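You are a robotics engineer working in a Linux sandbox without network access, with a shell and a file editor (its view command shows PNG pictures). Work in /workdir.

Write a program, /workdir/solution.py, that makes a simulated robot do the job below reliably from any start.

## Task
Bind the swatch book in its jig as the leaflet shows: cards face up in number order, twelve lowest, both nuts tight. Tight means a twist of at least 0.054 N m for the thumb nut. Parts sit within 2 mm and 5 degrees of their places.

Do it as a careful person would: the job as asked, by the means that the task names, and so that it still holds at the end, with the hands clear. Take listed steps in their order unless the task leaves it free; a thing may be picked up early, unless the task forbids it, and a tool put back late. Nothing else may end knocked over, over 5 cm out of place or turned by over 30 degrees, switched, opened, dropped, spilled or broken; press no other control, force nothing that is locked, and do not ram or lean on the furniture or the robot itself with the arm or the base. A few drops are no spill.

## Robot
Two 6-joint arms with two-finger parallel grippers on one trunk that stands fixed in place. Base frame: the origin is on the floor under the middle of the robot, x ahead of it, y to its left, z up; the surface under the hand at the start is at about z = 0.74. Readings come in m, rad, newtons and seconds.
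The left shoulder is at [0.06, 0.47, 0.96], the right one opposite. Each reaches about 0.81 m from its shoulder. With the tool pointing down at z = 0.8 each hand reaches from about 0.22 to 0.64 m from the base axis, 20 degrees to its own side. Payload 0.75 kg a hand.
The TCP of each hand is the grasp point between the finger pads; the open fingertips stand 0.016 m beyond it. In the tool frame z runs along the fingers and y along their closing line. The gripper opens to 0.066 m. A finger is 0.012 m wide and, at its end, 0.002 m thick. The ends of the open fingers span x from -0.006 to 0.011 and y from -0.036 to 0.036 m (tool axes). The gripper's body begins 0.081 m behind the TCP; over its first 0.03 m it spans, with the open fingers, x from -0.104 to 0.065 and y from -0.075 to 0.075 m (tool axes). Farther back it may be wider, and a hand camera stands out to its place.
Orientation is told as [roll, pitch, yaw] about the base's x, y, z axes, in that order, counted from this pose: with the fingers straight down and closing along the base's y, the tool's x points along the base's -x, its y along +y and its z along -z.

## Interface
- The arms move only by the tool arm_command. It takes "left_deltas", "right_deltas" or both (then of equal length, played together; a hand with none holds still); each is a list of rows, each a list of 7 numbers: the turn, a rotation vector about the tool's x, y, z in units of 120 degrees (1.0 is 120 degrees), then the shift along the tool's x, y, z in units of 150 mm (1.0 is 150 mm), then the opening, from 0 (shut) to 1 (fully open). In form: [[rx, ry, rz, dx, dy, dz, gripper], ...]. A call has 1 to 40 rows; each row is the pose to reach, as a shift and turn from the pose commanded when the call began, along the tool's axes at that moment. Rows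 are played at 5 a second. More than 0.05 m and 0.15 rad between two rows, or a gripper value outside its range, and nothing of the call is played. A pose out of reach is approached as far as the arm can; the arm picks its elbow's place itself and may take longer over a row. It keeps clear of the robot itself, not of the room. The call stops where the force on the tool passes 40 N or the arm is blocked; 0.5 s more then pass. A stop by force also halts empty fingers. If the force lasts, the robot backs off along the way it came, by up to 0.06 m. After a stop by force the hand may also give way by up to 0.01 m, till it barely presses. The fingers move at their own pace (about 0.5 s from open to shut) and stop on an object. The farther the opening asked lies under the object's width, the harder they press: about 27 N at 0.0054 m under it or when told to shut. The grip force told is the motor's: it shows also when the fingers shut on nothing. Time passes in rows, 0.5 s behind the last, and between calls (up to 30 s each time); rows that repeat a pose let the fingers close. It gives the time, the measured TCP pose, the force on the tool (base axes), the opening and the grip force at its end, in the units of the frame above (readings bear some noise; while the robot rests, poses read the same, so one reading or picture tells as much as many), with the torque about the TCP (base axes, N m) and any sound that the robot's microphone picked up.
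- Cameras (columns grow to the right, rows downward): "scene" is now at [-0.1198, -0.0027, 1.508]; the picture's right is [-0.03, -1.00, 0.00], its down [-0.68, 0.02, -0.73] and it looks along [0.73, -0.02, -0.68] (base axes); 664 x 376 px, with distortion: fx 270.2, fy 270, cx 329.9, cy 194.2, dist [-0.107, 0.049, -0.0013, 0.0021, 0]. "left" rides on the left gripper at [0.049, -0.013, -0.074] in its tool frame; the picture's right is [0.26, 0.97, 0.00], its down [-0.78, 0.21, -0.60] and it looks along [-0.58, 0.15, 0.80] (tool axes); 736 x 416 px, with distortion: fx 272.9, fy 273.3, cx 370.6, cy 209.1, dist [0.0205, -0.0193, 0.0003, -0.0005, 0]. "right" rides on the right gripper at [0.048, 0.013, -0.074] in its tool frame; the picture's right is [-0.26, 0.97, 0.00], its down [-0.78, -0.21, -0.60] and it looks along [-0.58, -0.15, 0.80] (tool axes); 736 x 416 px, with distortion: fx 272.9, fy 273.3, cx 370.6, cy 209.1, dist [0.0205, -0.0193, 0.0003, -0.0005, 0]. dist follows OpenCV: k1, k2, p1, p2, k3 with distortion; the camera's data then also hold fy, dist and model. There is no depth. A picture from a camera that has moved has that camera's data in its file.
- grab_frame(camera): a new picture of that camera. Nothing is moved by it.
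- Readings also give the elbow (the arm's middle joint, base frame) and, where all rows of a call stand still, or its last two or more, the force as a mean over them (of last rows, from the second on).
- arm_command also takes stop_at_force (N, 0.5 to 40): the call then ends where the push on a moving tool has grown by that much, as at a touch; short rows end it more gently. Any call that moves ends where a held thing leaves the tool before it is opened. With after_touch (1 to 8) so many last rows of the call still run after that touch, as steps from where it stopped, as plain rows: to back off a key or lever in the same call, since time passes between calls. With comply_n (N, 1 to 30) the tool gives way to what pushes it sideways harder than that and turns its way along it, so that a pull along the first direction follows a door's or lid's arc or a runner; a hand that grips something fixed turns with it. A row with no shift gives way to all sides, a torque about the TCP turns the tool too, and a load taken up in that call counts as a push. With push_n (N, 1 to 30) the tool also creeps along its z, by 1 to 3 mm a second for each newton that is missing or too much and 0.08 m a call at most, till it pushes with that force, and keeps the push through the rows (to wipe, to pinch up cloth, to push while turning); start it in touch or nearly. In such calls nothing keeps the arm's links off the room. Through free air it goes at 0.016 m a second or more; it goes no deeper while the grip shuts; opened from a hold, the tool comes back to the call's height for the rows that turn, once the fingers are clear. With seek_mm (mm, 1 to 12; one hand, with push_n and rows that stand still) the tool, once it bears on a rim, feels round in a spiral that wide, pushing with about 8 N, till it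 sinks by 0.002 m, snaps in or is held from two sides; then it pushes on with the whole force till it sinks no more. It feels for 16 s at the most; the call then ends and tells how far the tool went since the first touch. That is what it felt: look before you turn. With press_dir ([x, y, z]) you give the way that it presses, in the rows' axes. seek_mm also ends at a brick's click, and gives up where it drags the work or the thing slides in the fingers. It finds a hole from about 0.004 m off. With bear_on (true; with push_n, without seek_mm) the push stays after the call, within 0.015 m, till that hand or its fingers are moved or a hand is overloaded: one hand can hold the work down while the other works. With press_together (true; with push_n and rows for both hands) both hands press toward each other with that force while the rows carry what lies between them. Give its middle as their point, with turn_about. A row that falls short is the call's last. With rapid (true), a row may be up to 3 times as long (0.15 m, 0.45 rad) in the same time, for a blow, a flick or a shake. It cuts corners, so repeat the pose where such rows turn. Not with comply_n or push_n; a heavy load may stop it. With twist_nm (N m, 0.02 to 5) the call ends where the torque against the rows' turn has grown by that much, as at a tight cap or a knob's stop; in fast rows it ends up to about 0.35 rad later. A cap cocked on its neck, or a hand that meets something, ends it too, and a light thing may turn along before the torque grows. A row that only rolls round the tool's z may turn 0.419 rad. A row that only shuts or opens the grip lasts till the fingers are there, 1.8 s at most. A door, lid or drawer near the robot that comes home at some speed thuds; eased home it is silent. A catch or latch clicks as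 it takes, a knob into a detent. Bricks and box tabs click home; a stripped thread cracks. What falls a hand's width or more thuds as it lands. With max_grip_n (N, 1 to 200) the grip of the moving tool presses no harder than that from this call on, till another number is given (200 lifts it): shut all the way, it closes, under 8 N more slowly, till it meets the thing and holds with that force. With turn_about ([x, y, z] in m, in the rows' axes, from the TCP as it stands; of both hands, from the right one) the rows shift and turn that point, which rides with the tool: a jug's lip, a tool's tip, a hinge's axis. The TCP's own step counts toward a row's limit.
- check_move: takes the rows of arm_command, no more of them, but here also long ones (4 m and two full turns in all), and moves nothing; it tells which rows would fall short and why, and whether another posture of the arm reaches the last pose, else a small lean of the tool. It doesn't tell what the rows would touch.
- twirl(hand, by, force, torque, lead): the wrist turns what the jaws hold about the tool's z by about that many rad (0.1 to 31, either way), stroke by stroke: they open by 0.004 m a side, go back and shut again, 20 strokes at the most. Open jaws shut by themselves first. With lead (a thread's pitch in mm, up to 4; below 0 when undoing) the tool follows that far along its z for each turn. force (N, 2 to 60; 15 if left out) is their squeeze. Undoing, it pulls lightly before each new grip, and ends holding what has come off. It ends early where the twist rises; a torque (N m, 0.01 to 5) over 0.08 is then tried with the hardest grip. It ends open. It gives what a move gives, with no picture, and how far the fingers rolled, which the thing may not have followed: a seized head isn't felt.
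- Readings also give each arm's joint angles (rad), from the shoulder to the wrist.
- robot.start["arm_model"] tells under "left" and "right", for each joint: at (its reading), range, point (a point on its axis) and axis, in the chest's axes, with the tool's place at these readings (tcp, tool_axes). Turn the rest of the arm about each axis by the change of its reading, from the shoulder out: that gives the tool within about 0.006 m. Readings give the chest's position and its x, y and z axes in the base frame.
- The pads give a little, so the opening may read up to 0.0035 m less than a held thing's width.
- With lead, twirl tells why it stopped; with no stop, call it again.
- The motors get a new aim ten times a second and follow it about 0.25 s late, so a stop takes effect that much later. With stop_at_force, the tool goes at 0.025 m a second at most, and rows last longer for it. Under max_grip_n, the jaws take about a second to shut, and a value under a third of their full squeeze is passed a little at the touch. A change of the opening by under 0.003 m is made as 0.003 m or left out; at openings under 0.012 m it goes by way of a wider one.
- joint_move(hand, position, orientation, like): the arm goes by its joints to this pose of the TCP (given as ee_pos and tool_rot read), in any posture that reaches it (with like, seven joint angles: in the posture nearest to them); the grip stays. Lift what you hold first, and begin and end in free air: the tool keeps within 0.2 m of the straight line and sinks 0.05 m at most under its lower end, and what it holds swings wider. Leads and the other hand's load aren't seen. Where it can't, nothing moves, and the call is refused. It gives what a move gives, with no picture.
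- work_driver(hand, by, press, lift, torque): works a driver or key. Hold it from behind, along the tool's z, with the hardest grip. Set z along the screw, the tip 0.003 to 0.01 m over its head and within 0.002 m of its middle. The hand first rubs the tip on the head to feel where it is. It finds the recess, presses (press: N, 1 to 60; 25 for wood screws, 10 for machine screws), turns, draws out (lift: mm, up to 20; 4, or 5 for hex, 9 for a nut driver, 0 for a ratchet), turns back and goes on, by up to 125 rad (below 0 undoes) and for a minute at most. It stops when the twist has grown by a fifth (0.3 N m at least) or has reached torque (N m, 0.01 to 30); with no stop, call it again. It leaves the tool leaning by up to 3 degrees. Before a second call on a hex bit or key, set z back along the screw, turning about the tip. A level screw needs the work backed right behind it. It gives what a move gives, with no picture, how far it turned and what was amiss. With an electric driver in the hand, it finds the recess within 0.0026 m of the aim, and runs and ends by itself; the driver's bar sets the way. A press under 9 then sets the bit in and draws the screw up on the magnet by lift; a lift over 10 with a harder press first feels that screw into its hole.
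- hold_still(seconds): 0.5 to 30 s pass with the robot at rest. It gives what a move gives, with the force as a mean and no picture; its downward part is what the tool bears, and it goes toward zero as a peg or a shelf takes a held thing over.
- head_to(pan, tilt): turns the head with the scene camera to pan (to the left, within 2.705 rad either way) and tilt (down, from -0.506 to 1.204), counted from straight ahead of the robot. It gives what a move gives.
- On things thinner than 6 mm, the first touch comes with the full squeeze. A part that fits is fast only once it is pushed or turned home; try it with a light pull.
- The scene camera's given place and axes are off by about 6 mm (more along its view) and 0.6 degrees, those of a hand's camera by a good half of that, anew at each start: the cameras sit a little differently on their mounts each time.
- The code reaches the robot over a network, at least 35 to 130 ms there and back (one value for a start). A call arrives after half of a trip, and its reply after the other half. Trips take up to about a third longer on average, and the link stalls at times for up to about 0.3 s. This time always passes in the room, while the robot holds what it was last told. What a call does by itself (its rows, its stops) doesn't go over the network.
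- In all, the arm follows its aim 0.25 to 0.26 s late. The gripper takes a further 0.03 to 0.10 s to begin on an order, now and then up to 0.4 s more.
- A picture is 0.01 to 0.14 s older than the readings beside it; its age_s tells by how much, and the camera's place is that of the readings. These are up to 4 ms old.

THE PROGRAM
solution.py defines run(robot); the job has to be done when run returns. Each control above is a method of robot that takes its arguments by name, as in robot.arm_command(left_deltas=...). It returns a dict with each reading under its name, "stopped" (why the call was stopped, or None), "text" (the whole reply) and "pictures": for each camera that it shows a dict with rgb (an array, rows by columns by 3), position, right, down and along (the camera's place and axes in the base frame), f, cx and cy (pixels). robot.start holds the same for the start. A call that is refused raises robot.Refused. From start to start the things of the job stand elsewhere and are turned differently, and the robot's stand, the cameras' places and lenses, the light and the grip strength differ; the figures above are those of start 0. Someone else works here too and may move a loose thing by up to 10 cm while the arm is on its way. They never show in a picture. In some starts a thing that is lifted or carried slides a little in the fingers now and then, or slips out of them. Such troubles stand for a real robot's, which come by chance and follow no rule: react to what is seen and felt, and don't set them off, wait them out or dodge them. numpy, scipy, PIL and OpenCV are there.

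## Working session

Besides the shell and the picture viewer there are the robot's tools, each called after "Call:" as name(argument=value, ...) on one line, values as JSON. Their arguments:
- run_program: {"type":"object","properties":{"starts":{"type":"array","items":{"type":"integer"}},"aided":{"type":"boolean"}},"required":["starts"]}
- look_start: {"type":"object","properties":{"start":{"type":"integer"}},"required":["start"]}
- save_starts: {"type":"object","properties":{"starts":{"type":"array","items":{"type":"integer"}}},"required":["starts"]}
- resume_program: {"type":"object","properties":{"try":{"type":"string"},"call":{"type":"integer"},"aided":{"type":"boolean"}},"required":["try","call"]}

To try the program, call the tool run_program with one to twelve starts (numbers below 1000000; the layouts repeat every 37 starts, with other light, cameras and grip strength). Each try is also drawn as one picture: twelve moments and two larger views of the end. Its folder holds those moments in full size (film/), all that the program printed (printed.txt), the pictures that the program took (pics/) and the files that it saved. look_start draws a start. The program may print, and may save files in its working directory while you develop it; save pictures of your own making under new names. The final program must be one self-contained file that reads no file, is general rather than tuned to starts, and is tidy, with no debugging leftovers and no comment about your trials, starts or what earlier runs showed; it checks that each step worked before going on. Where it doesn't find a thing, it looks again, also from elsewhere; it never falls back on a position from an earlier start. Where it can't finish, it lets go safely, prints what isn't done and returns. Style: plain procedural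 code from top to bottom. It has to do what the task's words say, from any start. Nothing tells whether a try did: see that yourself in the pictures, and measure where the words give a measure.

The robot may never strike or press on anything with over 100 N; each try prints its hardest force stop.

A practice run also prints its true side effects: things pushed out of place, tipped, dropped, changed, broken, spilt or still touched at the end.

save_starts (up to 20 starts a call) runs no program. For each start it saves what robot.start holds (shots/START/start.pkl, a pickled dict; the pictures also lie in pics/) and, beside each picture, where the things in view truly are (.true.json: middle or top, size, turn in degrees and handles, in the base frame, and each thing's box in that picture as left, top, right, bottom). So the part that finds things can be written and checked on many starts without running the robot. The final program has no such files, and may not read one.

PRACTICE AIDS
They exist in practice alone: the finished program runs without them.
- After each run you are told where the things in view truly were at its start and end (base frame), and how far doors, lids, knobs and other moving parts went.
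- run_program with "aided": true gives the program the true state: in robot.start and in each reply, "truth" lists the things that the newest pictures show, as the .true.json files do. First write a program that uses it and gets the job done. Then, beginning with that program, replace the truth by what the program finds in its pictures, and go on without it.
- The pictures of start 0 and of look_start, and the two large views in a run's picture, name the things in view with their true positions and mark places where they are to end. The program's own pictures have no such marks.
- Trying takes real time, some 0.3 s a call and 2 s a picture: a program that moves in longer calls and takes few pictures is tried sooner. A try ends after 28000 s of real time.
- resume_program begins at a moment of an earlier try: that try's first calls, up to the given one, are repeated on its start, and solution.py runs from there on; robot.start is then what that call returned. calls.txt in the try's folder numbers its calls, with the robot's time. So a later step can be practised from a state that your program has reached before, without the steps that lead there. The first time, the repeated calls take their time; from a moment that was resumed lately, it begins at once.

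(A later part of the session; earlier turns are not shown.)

View /workdir/pics/s0_scene.png

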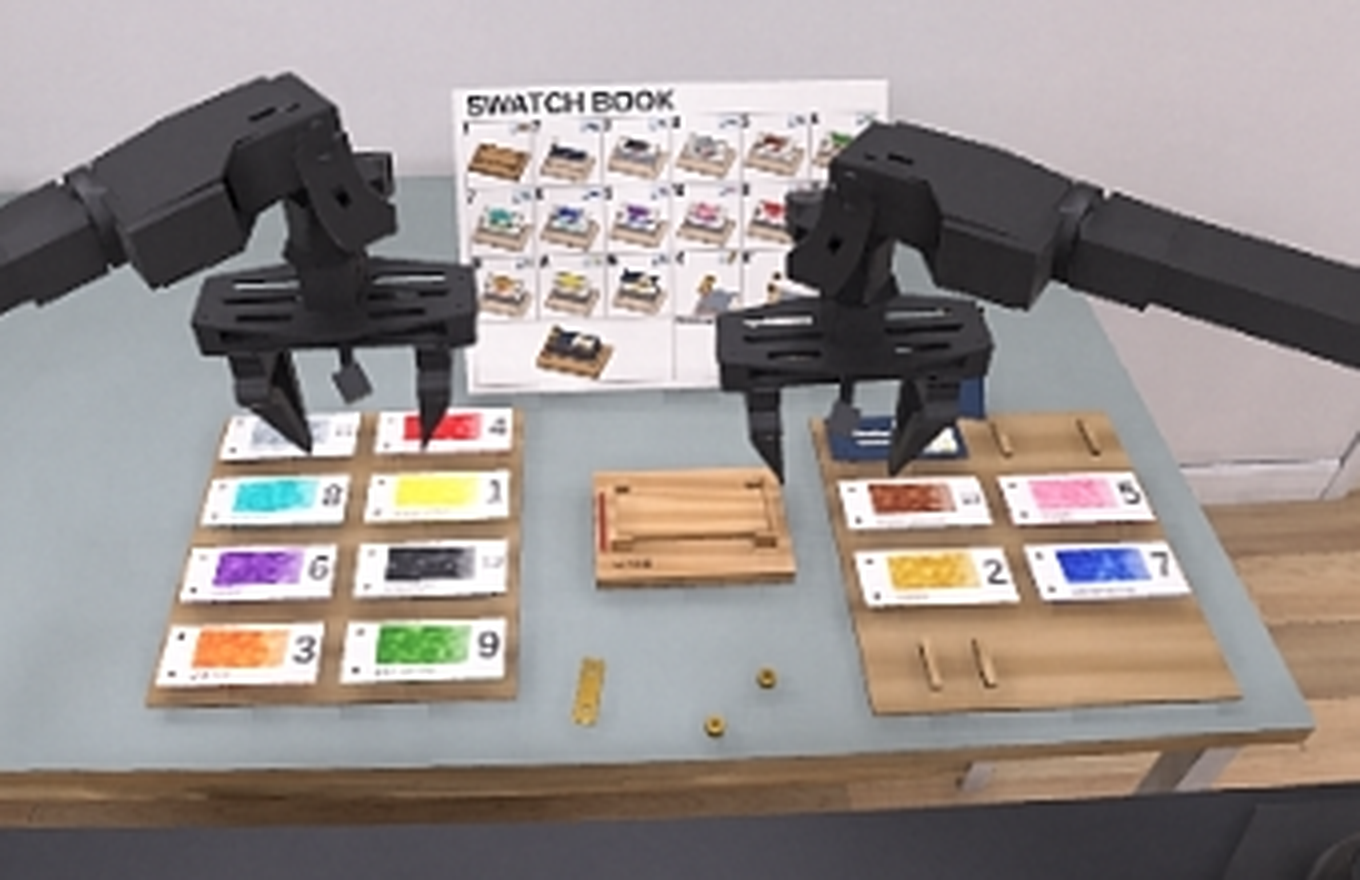

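View /workdir/pics/s0_right.png

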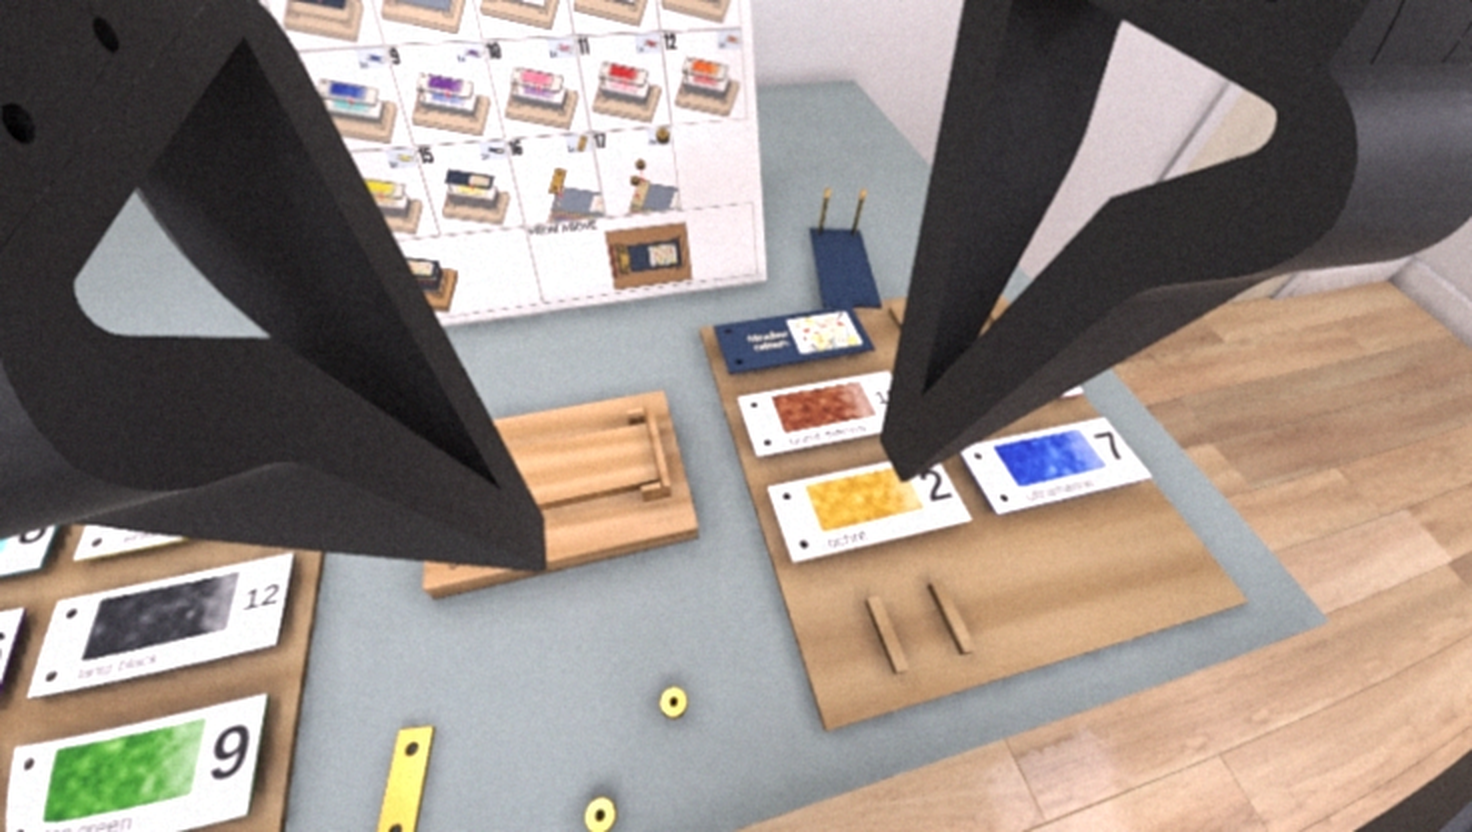

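```bash
cd /workdir; python3 - <<'E'
import pickle, numpy as np, cv2
from PIL import Image
def rect(p,z=0.75,x0=0.2,x1=0.85,y0=-0.7,y1=0.55,res=0.002):
    xs=np.arange(x1,x0,-res); ys=np.arange(y1,y0,-res)
    X,Y=np.meshgrid(xs,ys,indexing='ij')
    P=np.stack([X,Y,np.full_like(X,z)],-1).reshape(-1,3)-p['position']
    R=np.stack([p['right'],p['down'],p['along']])
    c=P@R.T
    uv,_=cv2.projectPoints(c,np.zeros(3),np.zeros(3),np.array([[p['f'],0,p['cx']],[0,p['fy'],p['cy']],[0,0,1]]),np.array(p['dist'],float))
    uv=uv.reshape(X.shape+(2,)).astype(np.float32)
    return cv2.remap(p['rgb'],uv[...,0],uv[...,1],cv2.INTER_CUBIC)
for k in range(3):
    ims=[]
    for s in range(1+12*k,13+12*k):
        st=pickle.load(open(f'shots/{s}/start.pkl','rb'))
        im=rect(st['pictures']['scene']).copy()
        cv2.putText(im,str(s),(5,25),0,0.9,(255,0,0),2)
        ims.append(im)
    M=np.vstack([np.hstack(ims[i*3:i*3+3]) for i in range(4)])
    Image.fromarray(M).save(f'pics/mont{k}.png')
E
```

```text
(no output)
```

View /workdir/pics/mont0.png

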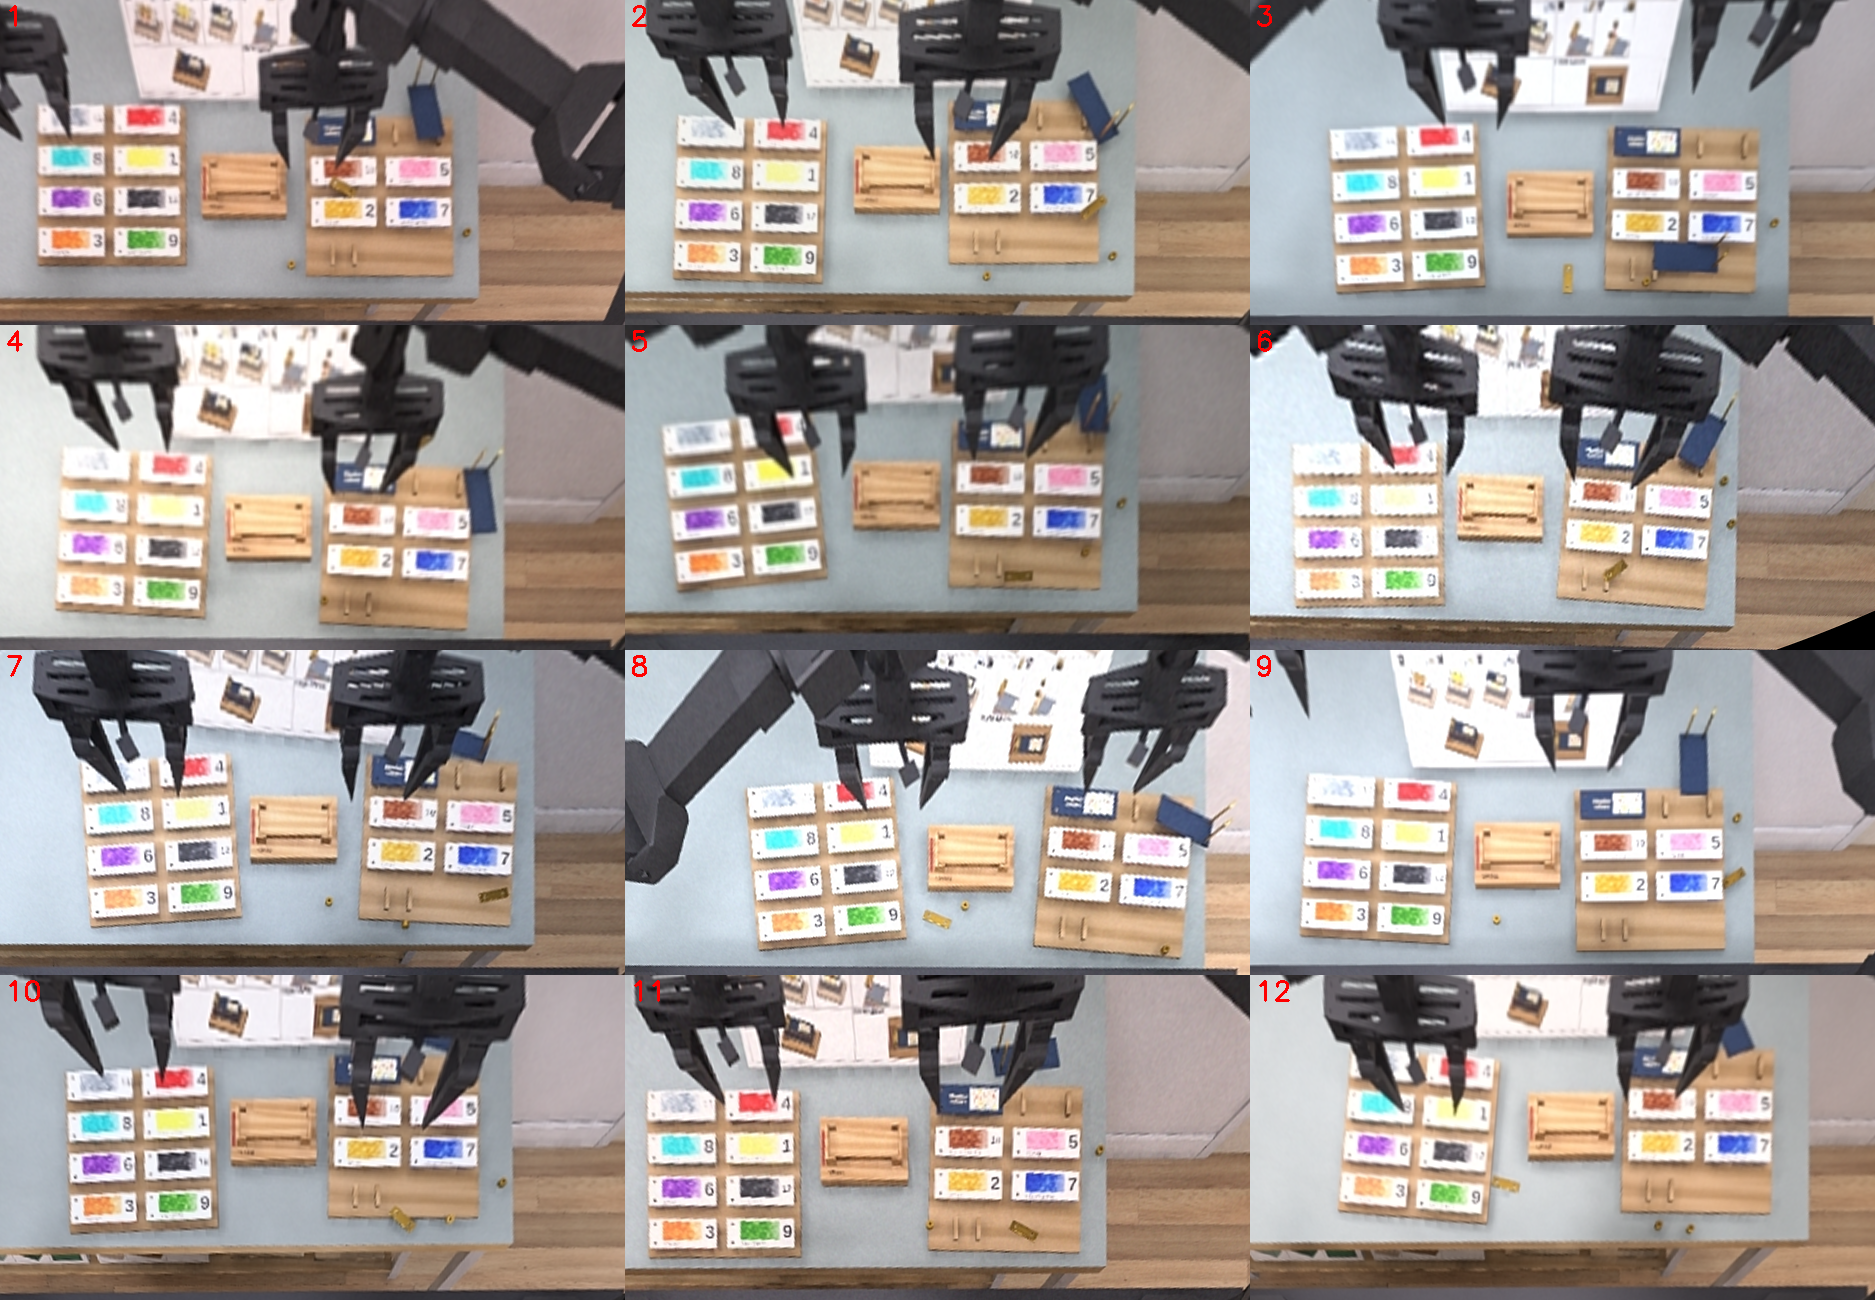

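View /workdir/pics/mont1.png

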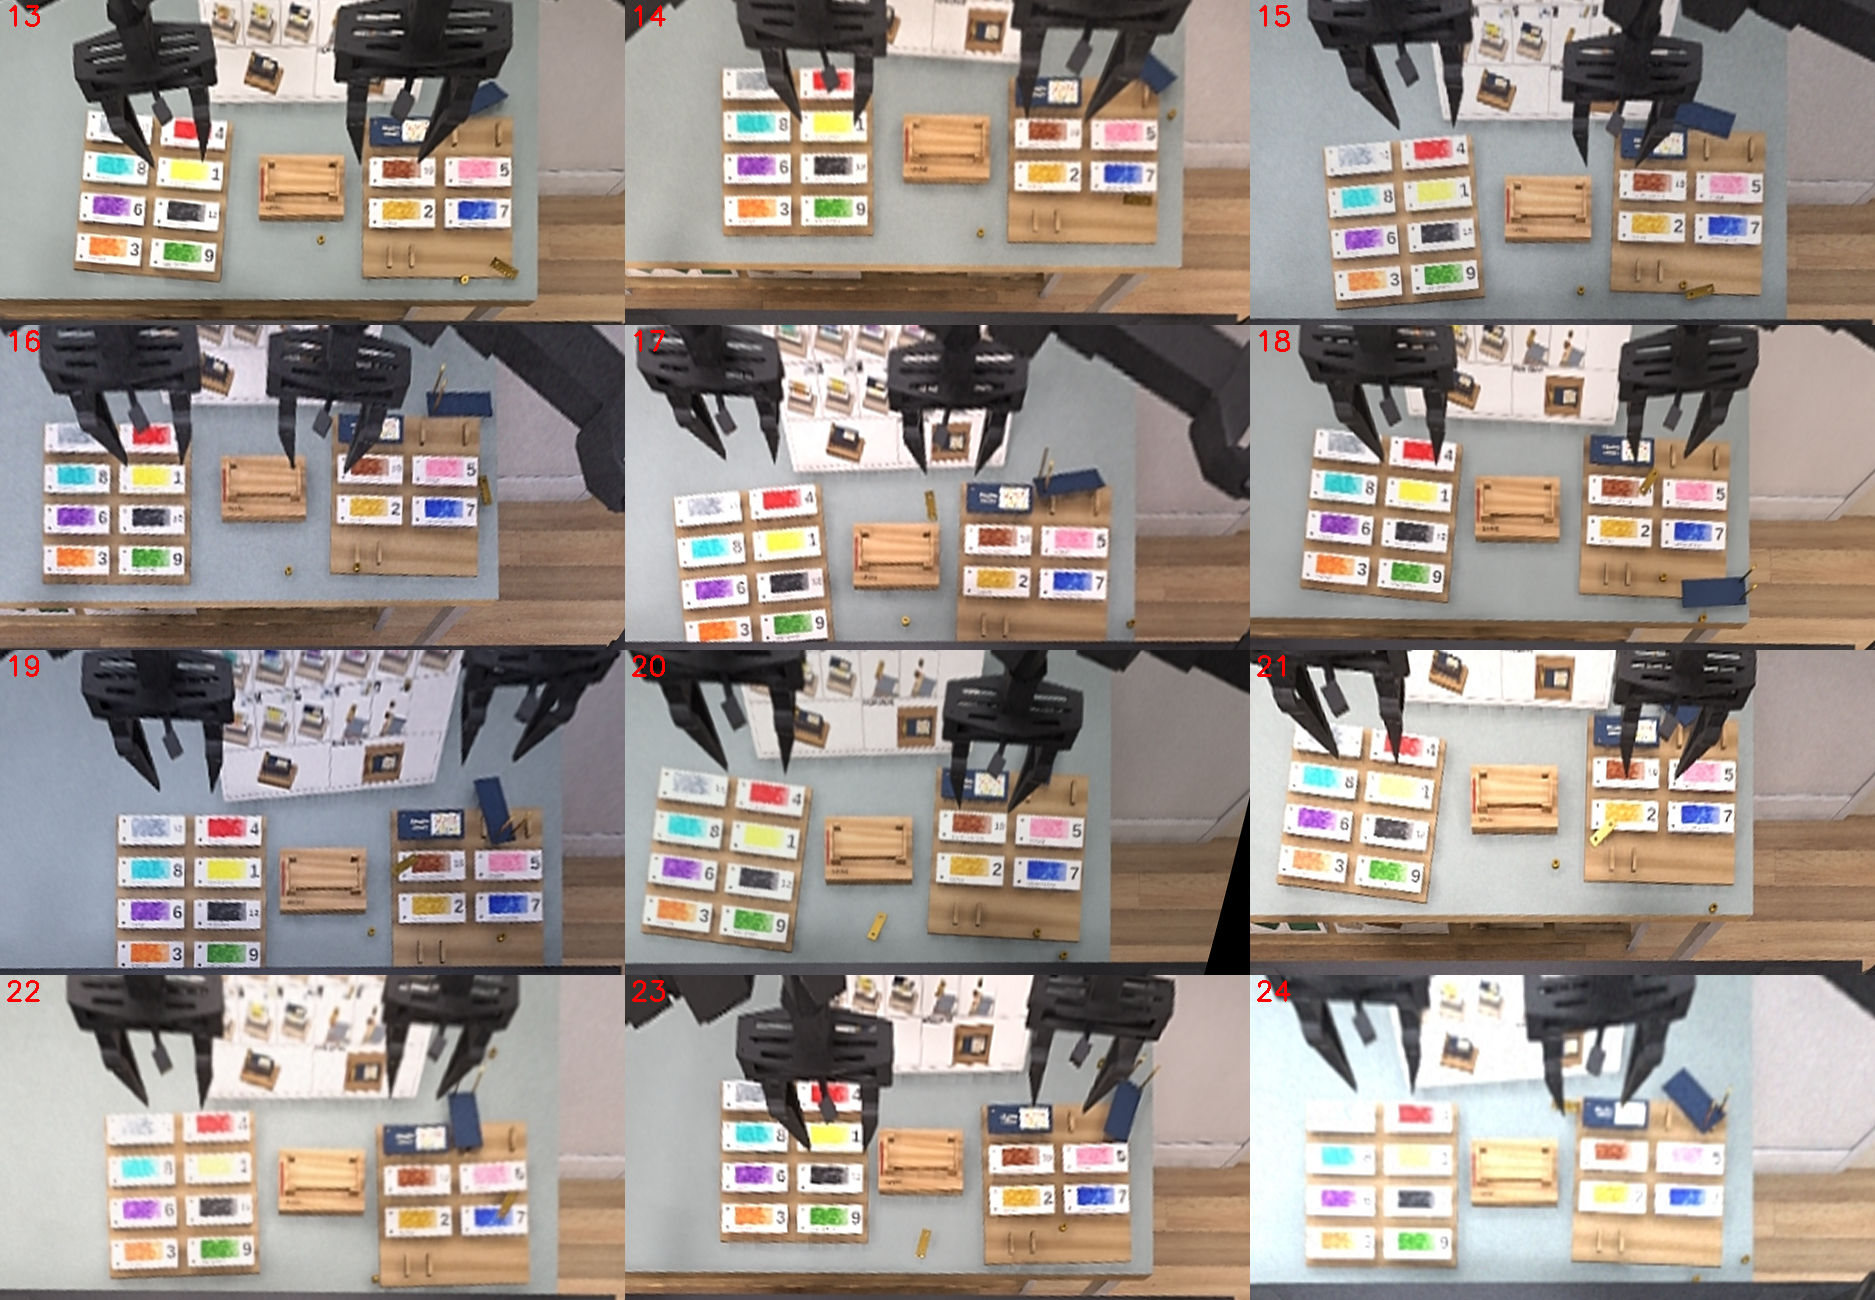

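View /workdir/pics/mont2.png

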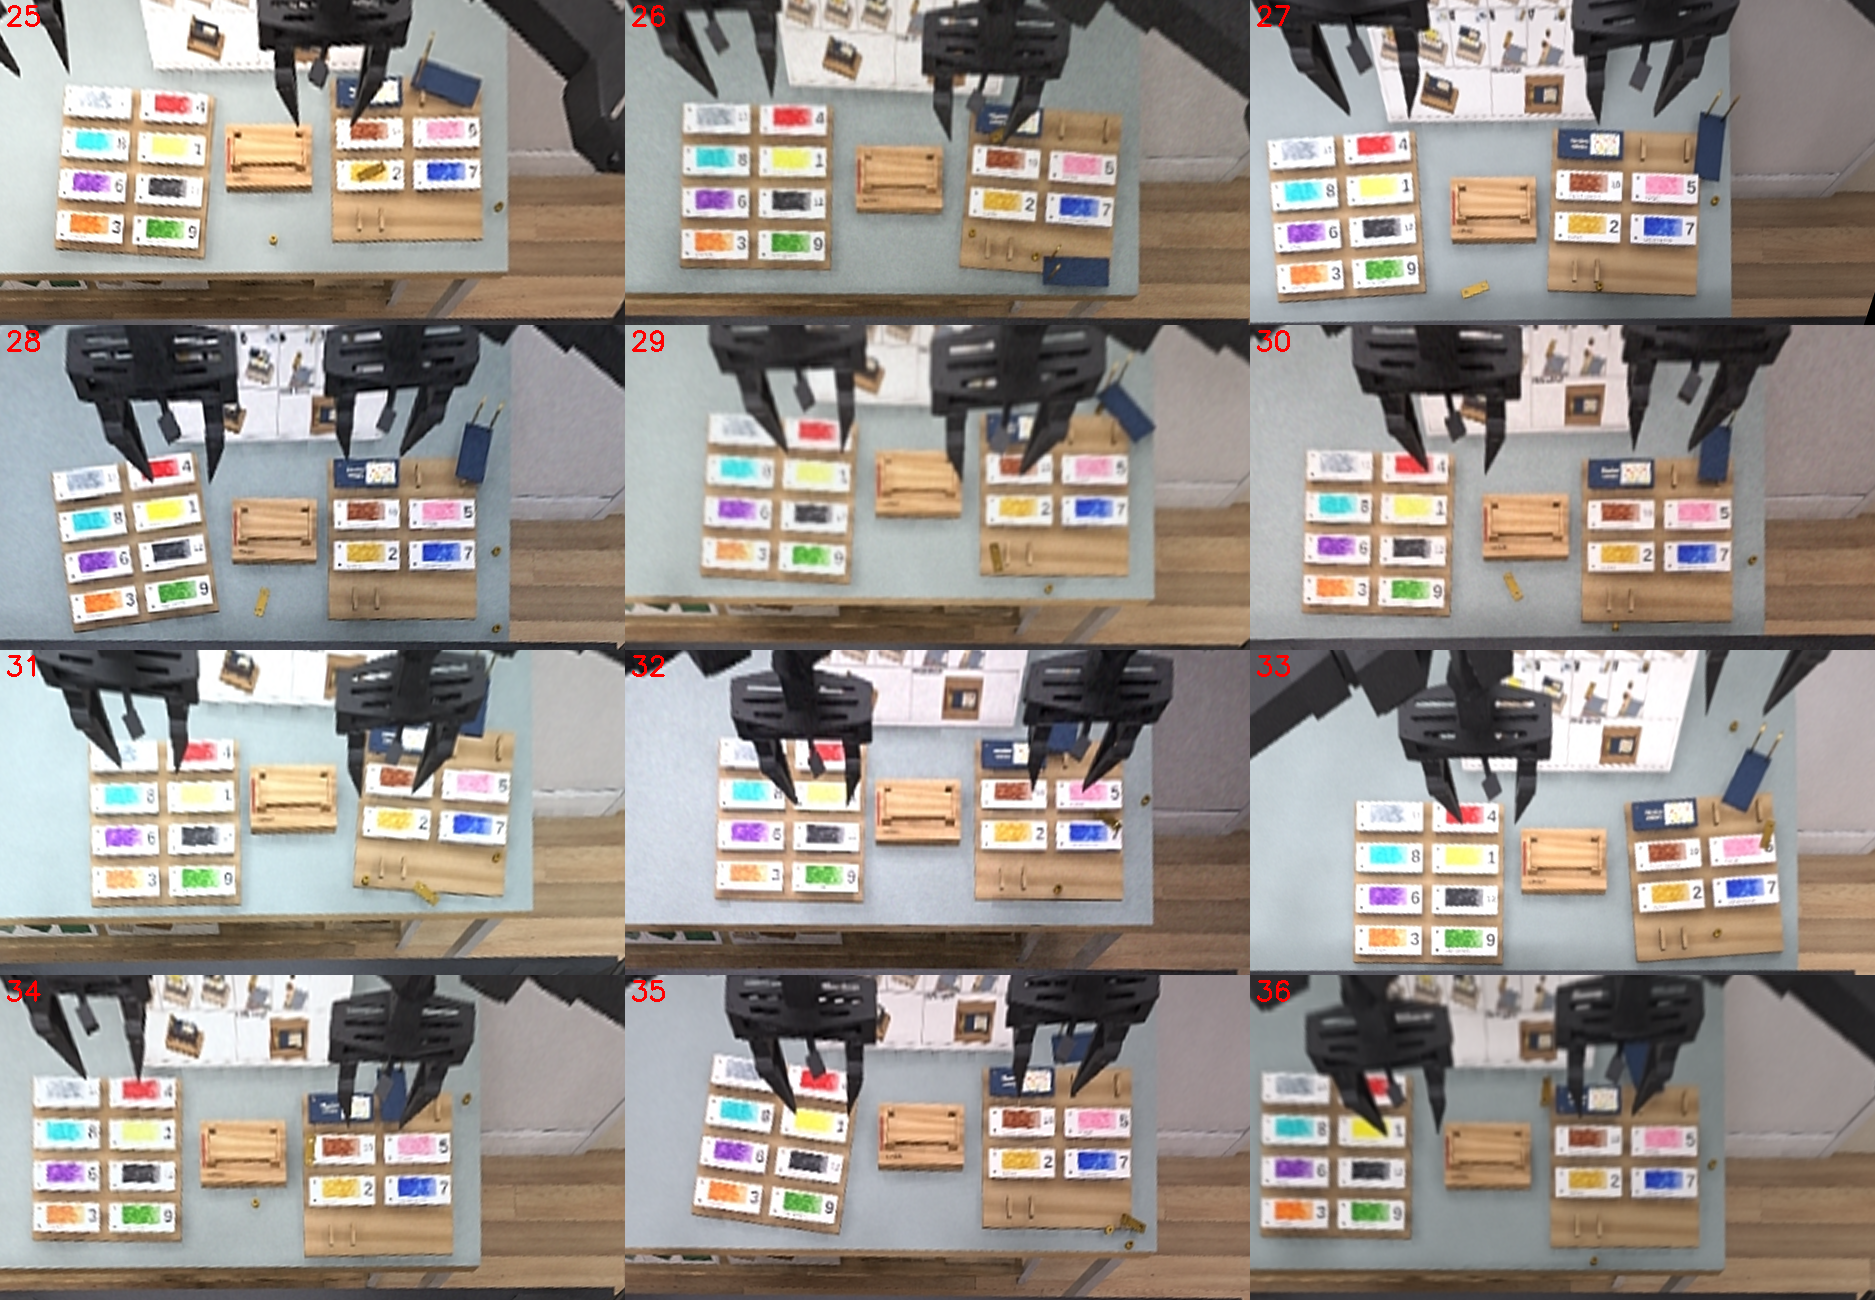

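```bash
cd /workdir; cat > solution.py <<'E'
import numpy as np, time, os, pickle
from scipy.spatial.transform import Rotation as Rot
D0=np.diag([-1.,1,-1])
def Rof(rpy): return Rot.from_euler('xyz',rpy).as_matrix()@D0
def run(robot):
    print(os.getcwd(), os.listdir('.'), [a for a in dir(robot) if a[0]!='_'])
    st=robot.start
    cmd={s:[np.array(st[s+'_ee_pos']),Rof(st[s+'_tool_rot'])] for s in('left','right')}
    op={'left':1.,'right':1.}
    log=[]
    def go(s,p,R,g=None,**k):
        p0,R0=cmd[s]
        d=R0.T@(np.array(p)-p0); w=Rot.from_matrix(R0.T@R).as_rotvec()
        n=int(max(np.linalg.norm(d)/0.03,np.linalg.norm(w)/0.12))+1
        if g is not None: op[s]=g
        rows=[[*(w*(i+1)/n/np.radians(120)),*(d*(i+1)/n/0.15),op[s]] for i in range(n)]
        t=time.time()
        r=robot.arm_command(**{s+'_deltas':rows},**k)
        cmd[s]=[np.array(p,float),R]
        print('real',round(time.time()-t,2),'cmd',np.round(p,4),'read',r[s+'_ee_pos'],'rot err',np.round(np.degrees(Rot.from_matrix(Rof(r[s+'_tool_rot'])@R.T).as_rotvec()),2),r[s+'_force'],r['t'],r['stopped'],list(r.get('pictures',{})))
        log.append(r)
        return r
    def pic(c):
        t=time.time(); r=robot.grab_frame(camera=c); print('pic',c,round(time.time()-t,2),r['t'] if 't' in r else None,list(r.keys())); log.append(r); return r
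    r=go('left',[0.35,0.4,1.0],Rof([0,0,0])); print(r['text'])
    r=go('right',[0.35,-0.4,1.0],Rof([0,0,0]))
    r=pic('scene'); print(r['text'])
    # leaflet
    go('right',[0.55,-0.2,1.0],Rof([0,-0.45,0.2]),0.0); pic('right')
    go('right',[0.63,-0.17,0.92],Rof([0,-0.45,0.2]),1.0); pic('right')
    go('right',[0.63,-0.12,1.03],Rof([0,-0.65,0.3]),1.0); pic('right')
    go('right',[0.45,-0.12,0.95],Rof([0,0,0]),1.0)
    go('right',[0.47,-0.10,0.83],Rof([0,0,0]),1.0); pic('right')
    go('right',[0.47,-0.12,0.83],Rof([0,0,np.pi/2]),1.0); pic('right')
    go('right',[0.47,-0.12,0.83],Rof([0,0,np.pi/2]),0.5); pic('right')
    go('right',[0.47,-0.12,0.83],Rof([0,0,np.pi/2]),0.0); pic('right')
    go('right',[0.34,-0.12,0.80],Rof([0,0,np.pi/2]),1.0); pic('right')
    go('right',[0.415,-0.29,0.80],Rof([0,0,np.pi/2]),1.0); pic('right')
    go('right',[0.6,-0.38,0.90],Rof([0,0,0]),1.0); pic('right')
    go('right',[0.68,-0.38,0.84],Rof([0,-0.4,0]),1.0); pic('right')
    print(robot.check_move(right_deltas=[[0,0,0,-1,0,0,1]]))
    pickle.dump(log,open('log.pkl','wb'))
E
cat > reach.py <<'E'
import json,numpy as np
def T(s):
    T={}
    for c in ['scene','left','right']:
        for t in json.load(open(f'shots/{s}/pics/000_{c}.true.json'))['things']: T[t['name']]=t
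    return T
def need(sh,p,yaw,L=0.595):
    # smallest lean about closing line
    a=np.array([np.cos(yaw),np.sin(yaw),0]); 
    for th in range(0,75,1):
        for sg in(1,-1):
            w=np.array(p)+0.2*(np.array([0,0,1])*np.cos(np.radians(th))+sg*a*np.sin(np.radians(th)))+0.012*np.array([0,0,1])
            if np.linalg.norm(w-sh)<=L: return th
    return 99
SL=np.array([.06,.47,.96]);SR=np.array([.06,-.47,.96])
for s in range(37):
    t=T(s); j=np.array(t['binding jig']['centre'])
    out=f"{s:2d} jig {j[0]:.3f} {j[1]:+.2f} L{need(SL,j+[0,.03,0.01],np.pi/2):3d} R{need(SR,j+[0,-.03,0.01],np.pi/2):3d} |"
    for n in ['scarlet','slate grey','lemon yellow','lamp black','front','burnt sienna','back']:
        k=[x for x in t if x.startswith(n)]
        if not k: out+=' ?';continue
        c=t[k[0]]; p=np.array(c['centre']); p[2]=.755; y=np.radians(c['yaw']); a=np.array([np.cos(y),np.sin(y),0])
        sh=SL if n in('scarlet','slate grey','lemon yellow','lamp black') else SR
        out+=f" {n[:4]} {np.linalg.norm((p-sh)[:2]):.3f} {min(need(sh,p+d*a,y) for d in(-.03,0,.03)):2d}"
    print(out)
E
python3 reach.py
```

```text
 0 jig 0.485 -0.09 L 35 R  0 | scar 0.638 19 slat 0.574  0 lemo 0.570  0 lamp 0.506  0 fron 0.548  0 burn 0.471  0 back 0.621  0
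 1 jig 0.485 +0.06 L  0 R 25 | scar 0.595  0 slat 0.558  0 lemo 0.519  0 lamp 0.446  0 fron 0.627 11 burn 0.559  0 back 0.604  0
 2 jig 0.485 +0.01 L  5 R 10 | scar 0.564  0 slat 0.521  0 lemo 0.490  0 lamp 0.420  0 fron 0.628 15 burn 0.558  0 back 0.574  0
 3 jig 0.435 -0.04 L  6 R  0 | scar 0.578  0 slat 0.510  0 lemo 0.511  0 lamp 0.450  0 fron 0.548  0 burn 0.476  0 back 0.313  0
 4 jig 0.435 +0.01 L  0 R  0 | scar 0.557  0 slat 0.510  0 lemo 0.486  0 lamp 0.417  0 fron 0.554  0 burn 0.488  0 back 0.440  0
 5 jig 0.485 +0.01 L  5 R 10 | scar 0.589  0 slat 0.537  0 lemo 0.519  0 lamp 0.451  0 fron 0.612  2 burn 0.543  0 back 0.616  0
 6 jig 0.485 +0.06 L  0 R 25 | scar 0.558  0 slat 0.513  0 lemo 0.484  0 lamp 0.414  0 fron 0.623  7 burn 0.557  0 back 0.590  0
 7 jig 0.485 -0.04 L 19 R  0 | scar 0.621  6 slat 0.551  0 lemo 0.555  0 lamp 0.495  0 fron 0.575  0 burn 0.502  0 back 0.618  7
 8 jig 0.435 -0.14 L 37 R  0 | scar 0.626  5 slat 0.535  0 lemo 0.569  0 lamp 0.518  0 fron 0.493  0 burn 0.416  0 back 0.460  0
 9 jig 0.435 +0.01 L  0 R  0 | scar 0.557  0 slat 0.512  0 lemo 0.483  0 lamp 0.414  0 fron 0.554  0 burn 0.485  0 back 0.576  0
10 jig 0.535 +0.01 L 22 R 28 | scar 0.630 18 slat 0.579  0 lemo 0.558  0 lamp 0.489  0 fron 0.661 99 burn 0.589  0 back 0.695 99
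11 jig 0.485 +0.06 L  0 R 25 | scar 0.550  0 slat 0.512  0 lemo 0.475  0 lamp 0.403  0 fron 0.613  2 burn 0.547  0 back 0.651 99
12 jig 0.535 -0.09 L 99 R  0 | scar 0.672 99 slat 0.622 99 lemo 0.599  0 lamp 0.528  0 fron 0.626 34 burn 0.550  0 back 0.685 19
13 jig 0.485 -0.04 L 19 R  0 | scar 0.606  0 slat 0.560  0 lemo 0.532  0 lamp 0.461  0 fron 0.581  0 burn 0.506  0 back 0.610 10
14 jig 0.535 -0.09 L 99 R  0 | scar 0.682 99 slat 0.621 24 lemo 0.613  1 lamp 0.547  0 fron 0.610  9 burn 0.532  0 back 0.648 13
15 jig 0.435 -0.04 L  6 R  0 | scar 0.560  0 slat 0.489  0 lemo 0.496  0 lamp 0.437  0 fron 0.546  0 burn 0.473  0 back 0.579  0
16 jig 0.535 +0.01 L 22 R 28 | scar 0.620 15 slat 0.581  0 lemo 0.544  0 lamp 0.471  0 fron 0.646 41 burn 0.573  0 back 0.658 99
17 jig 0.385 +0.01 L  0 R  0 | scar 0.489  0 slat 0.424  0 lemo 0.423  0 lamp 0.364  0 fron 0.514  0 burn 0.449  0 back 0.496  0
18 jig 0.485 +0.01 L  5 R 10 | scar 0.593  0 slat 0.554  0 lemo 0.517  0 lamp 0.444  0 fron 0.605  0 burn 0.534  0 back 0.274  0
19 jig 0.385 -0.09 L 10 R  0 | scar 0.562  0 slat 0.478  0 lemo 0.503  0 lamp 0.452  0 fron 0.463  0 burn 0.387  0 back 0.462  0
20 jig 0.435 +0.06 L  0 R 12 | scar 0.522  0 slat 0.498  0 lemo 0.444  0 lamp 0.368  0 fron 0.593  0 burn 0.530  0 back 0.598  0
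21 jig 0.535 +0.01 L 22 R 28 | scar 0.619 99 slat 0.596 99 lemo 0.541  0 lamp 0.463  0 fron 0.656 99 burn 0.583  0 back 0.698 26
22 jig 0.435 -0.09 L 20 R  0 | scar 0.594  0 slat 0.512  0 lemo 0.532  0 lamp 0.476  0 fron 0.497  0 burn 0.422  0 back 0.514  0
23 jig 0.485 -0.04 L 19 R  0 | scar 0.641 22 slat 0.579  0 lemo 0.571  0 lamp 0.507  0 fron 0.559  0 burn 0.484  0 back 0.532  0
24 jig 0.435 +0.01 L  0 R  0 | scar 0.550  0 slat 0.495  0 lemo 0.480  0 lamp 0.414  0 fron 0.562  0 burn 0.495  0 back 0.531  0
25 jig 0.535 +0.01 L 22 R 28 | scar 0.634 41 slat 0.594  0 lemo 0.558  0 lamp 0.485  0 fron 0.662 99 burn 0.588  0 back 0.631 13
26 jig 0.485 +0.01 L  5 R 10 | scar 0.592  0 slat 0.547  0 lemo 0.519  0 lamp 0.448  0 fron 0.600  0 burn 0.530  0 back 0.280  0
27 jig 0.435 +0.06 L  0 R 12 | scar 0.528  0 slat 0.489  0 lemo 0.453  0 lamp 0.383  0 fron 0.602  0 burn 0.538  0 back 0.508  0
28 jig 0.435 +0.01 L  0 R  0 | scar 0.541  0 slat 0.474  0 lemo 0.475  0 lamp 0.415  0 fron 0.570  0 burn 0.502  0 back 0.542  0
29 jig 0.535 -0.04 L 38 R 13 | scar 0.648 47 slat 0.597  0 lemo 0.575  0 lamp 0.505  0 fron 0.627 25 burn 0.551  0 back 0.630  4
30 jig 0.435 +0.01 L  0 R  0 | scar 0.547  0 slat 0.504  0 lemo 0.473  0 lamp 0.402  0 fron 0.557  0 burn 0.490  0 back 0.532  0
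31 jig 0.535 -0.04 L 38 R 13 | scar 0.647 28 slat 0.586  0 lemo 0.578  0 lamp 0.513  0 fron 0.621 13 burn 0.548  0 back 0.666 13
32 jig 0.535 -0.04 L 38 R 13 | scar 0.671 99 slat 0.614 19 lemo 0.600  0 lamp 0.532  0 fron 0.635 40 burn 0.560  0 back 0.672 16
33 jig 0.435 -0.09 L 20 R  0 | scar 0.585  0 slat 0.507  0 lemo 0.523  0 lamp 0.466  0 fron 0.499  0 burn 0.421  0 back 0.546  0
34 jig 0.485 +0.06 L  0 R 25 | scar 0.581  0 slat 0.546  0 lemo 0.505  0 lamp 0.431  0 fron 0.611  0 burn 0.542  0 back 0.590  0
35 jig 0.535 -0.04 L 38 R 13 | scar 0.653 99 slat 0.615 99 lemo 0.577  0 lamp 0.503  0 fron 0.627 25 burn 0.551  0 back 0.677 99
36 jig 0.485 +0.06 L  0 R 25 | scar 0.580  0 slat 0.553  0 lemo 0.502  0 lamp 0.426  0 fron 0.627 11 burn 0.559  0 back 0.649  7
```

Call:
run_program(starts=[0], aided=true)

```text
start 0: the program ran to its end; ended at 30 s after 27 calls; force stops 0; side effects: none; picture: runs/004_start0/film.png
truly, at the start (base frame, m): binding jig middle [0.485, -0.09, 0.757], turned -90.0 degrees; back cover middle [0.675, -0.383, 0.77], turned 165.0 degrees; lemon yellow swatch card middle [0.523, 0.137, 0.755], turned -90.0 degrees; ochre swatch card middle [0.415, -0.293, 0.755], turned -91.0 degrees; orange swatch card middle [0.358, 0.286, 0.755], turned -90.0 degrees; scarlet swatch card middle [0.605, 0.138, 0.755], turned -90.0 degrees; rose swatch card middle [0.495, -0.444, 0.755], turned -91.0 degrees; violet swatch card middle [0.44, 0.287, 0.755], turned -90.0 degrees; ultramarine swatch card middle [0.413, -0.443, 0.755], turned -91.0 degrees; turquoise swatch card middle [0.522, 0.287, 0.755], turned -90.0 degrees; sap green swatch card middle [0.359, 0.136, 0.755], turned -90.0 degrees; burnt sienna swatch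 card middle [0.497, -0.294, 0.755], turned -91.0 degrees; slate grey swatch card middle [0.604, 0.288, 0.755], turned -90.0 degrees; lamp black swatch card middle [0.441, 0.137, 0.755], turned -90.0 degrees; front cover middle [0.579, -0.295, 0.755], turned -91.0 degrees; spine bar middle [0.326, 0.004, 0.742], turned -99.0 degrees
truly, at the end (base frame, m): binding jig middle [0.485, -0.09, 0.757], turned -90.0 degrees; back cover middle [0.675, -0.383, 0.77], turned 165.0 degrees; lemon yellow swatch card middle [0.523, 0.137, 0.755], turned -90.0 degrees; ochre swatch card middle [0.415, -0.293, 0.755], turned -91.0 degrees; orange swatch card middle [0.358, 0.286, 0.755], turned -90.0 degrees; scarlet swatch card middle [0.605, 0.138, 0.755], turned -90.0 degrees; rose swatch card middle [0.495, -0.444, 0.755], turned -91.0 degrees; violet swatch card middle [0.44, 0.287, 0.755], turned -90.0 degrees; ultramarine swatch card middle [0.413, -0.443, 0.755], turned -91.0 degrees; turquoise swatch card middle [0.522, 0.287, 0.755], turned -90.0 degrees; sap green swatch card middle [0.359, 0.136, 0.755], turned -90.0 degrees; burnt sienna swatch card middle [0.497, -0.294, 0.755], turned -91.0 degrees; slate grey swatch card middle [0.604, 0.288, 0.755], turned -90.0 degrees; lamp black swatch card middle [0.441, 0.137, 0.755], turned -90.0 degrees; front cover middle [0.579, -0.295, 0.755], turned -91.0 degrees; spine bar middle [0.326, 0.004, 0.742], turned -99.0 degrees
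by 0.097 m and 0.0 rad; no clear posture reaches the last pose from here)', 'truth': [{'name': 'binding jig', 'centre': [0.485, -0.09, 0.757], 'size': [0.17, 0.12, 0.034], 'yaw': -90.0, 'tilt': 0, 'foot_top_z': [0.74, 0.774]}, {'name': 'back cover', 'centre': [0.675, -0.383, 0.77], 'size': [0.13, 0.056, 0.053], 'yaw': 165.0, 'tilt': 3, 'foot_top_z': [0.74, 0.8]}, {'name': 'lemon yellow swatch card', 'centre': [0.523, 0.137, 0.755], 'size': [0.13, 0.056, 0.003], 'yaw': -90.0, 'tilt': 0, 'foot_top_z': [0.754, 0.757]}, {'name': 'ochre swatch card', 'centre': [0.415, -0.293, 0.755], 'size': [0.13, 0.056, 0.003], 'yaw': -91.0, 'tilt': 0, 'foot_top_z': [0.754, 0.757]}, {'name': 'orange swatch card', 'centre': [0.358, 0.286, 0.755], 'size': [0.13, 0.056, 0.003], 'yaw': -90.0, 'tilt': 0, 'foot_top_z': [0.754, 0.757]}, {'name': 'scarlet swatch card', 'centre': [0.605, 0.138, 0.755], 'size': [0.13, 0.056, 0.003], 'yaw': -90.0, 'tilt': 0, 'foot_top_z': [0.754, 0.757]}, {'name': 'rose swatch card', 'centre': [0.495, -0.444, 0.755], 'size': [0.13, 0.056, 0.003], 'yaw': -91.0, 'tilt': 0, 'foot_top_z': [0.754, 0.757]}, {'name': 'violet swatch card', 'centre': [0.44, 0.287, 0.755], 'size': [0.13, 0.056, 0.003], 'yaw': -90.0, 'tilt': 0, 'foot_top_z': [0.754, 0.757]}, {'name': 'ultramarine swatch card', 'centre': [0.413, -0.443, 0.755], 'size': [0.13, 0.056, 0.003], 'yaw': -91.0, 'tilt': 0, 'foot_top_z': [0.754, 0.757]}, {'name': 'turquoise swatch card', 'centre': [0.522, 0.287, 0.755], 'size': [0.13, 0.056, 0.003], 'yaw': -90.0, 'tilt': 0, 'foot_top_z': [0.754, 0.757]}, {'name': 'sap green swatch card', 'centre': [0.359, 0.136, 0.755], 'size': [0.13, 0.056, 0.003], 'yaw': -90.0, 'tilt': 0, 'foot_top_z': [0.754, 0.757]}, {'name': 'burnt sienna swatch card', 'centre': [0.497, -0.294, 0.755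], 'size': [0.13, 0.056, 0.003], 'yaw': -91.0, 'tilt': 0, 'foot_top_z': [0.754, 0.757]}, {'name': 'slate grey swatch card', 'centre': [0.604, 0.288, 0.755], 'size': [0.13, 0.056, 0.003], 'yaw': -90.0, 'tilt': 0, 'foot_top_z': [0.754, 0.757]}, {'name': 'lamp black swatch card', 'centre': [0.441, 0.137, 0.755], 'size': [0.13, 0.056, 0.003], 'yaw': -90.0, 'tilt': 0, 'foot_top_z': [0.754, 0.757]}, {'name': 'front cover', 'centre': [0.579, -0.295, 0.755], 'size': [0.13, 0.056, 0.003], 'yaw': -91.0, 'tilt': 0, 'foot_top_z': [0.754, 0.757]}, {'name': 'spine bar', 'centre': [0.326, 0.004, 0.742], 'size': [0.018, 0.056, 0.004], 'yaw': -99.0, 'tilt': 0, 'foot_top_z': [0.74, 0.744]}], 'pictures': {}}
```

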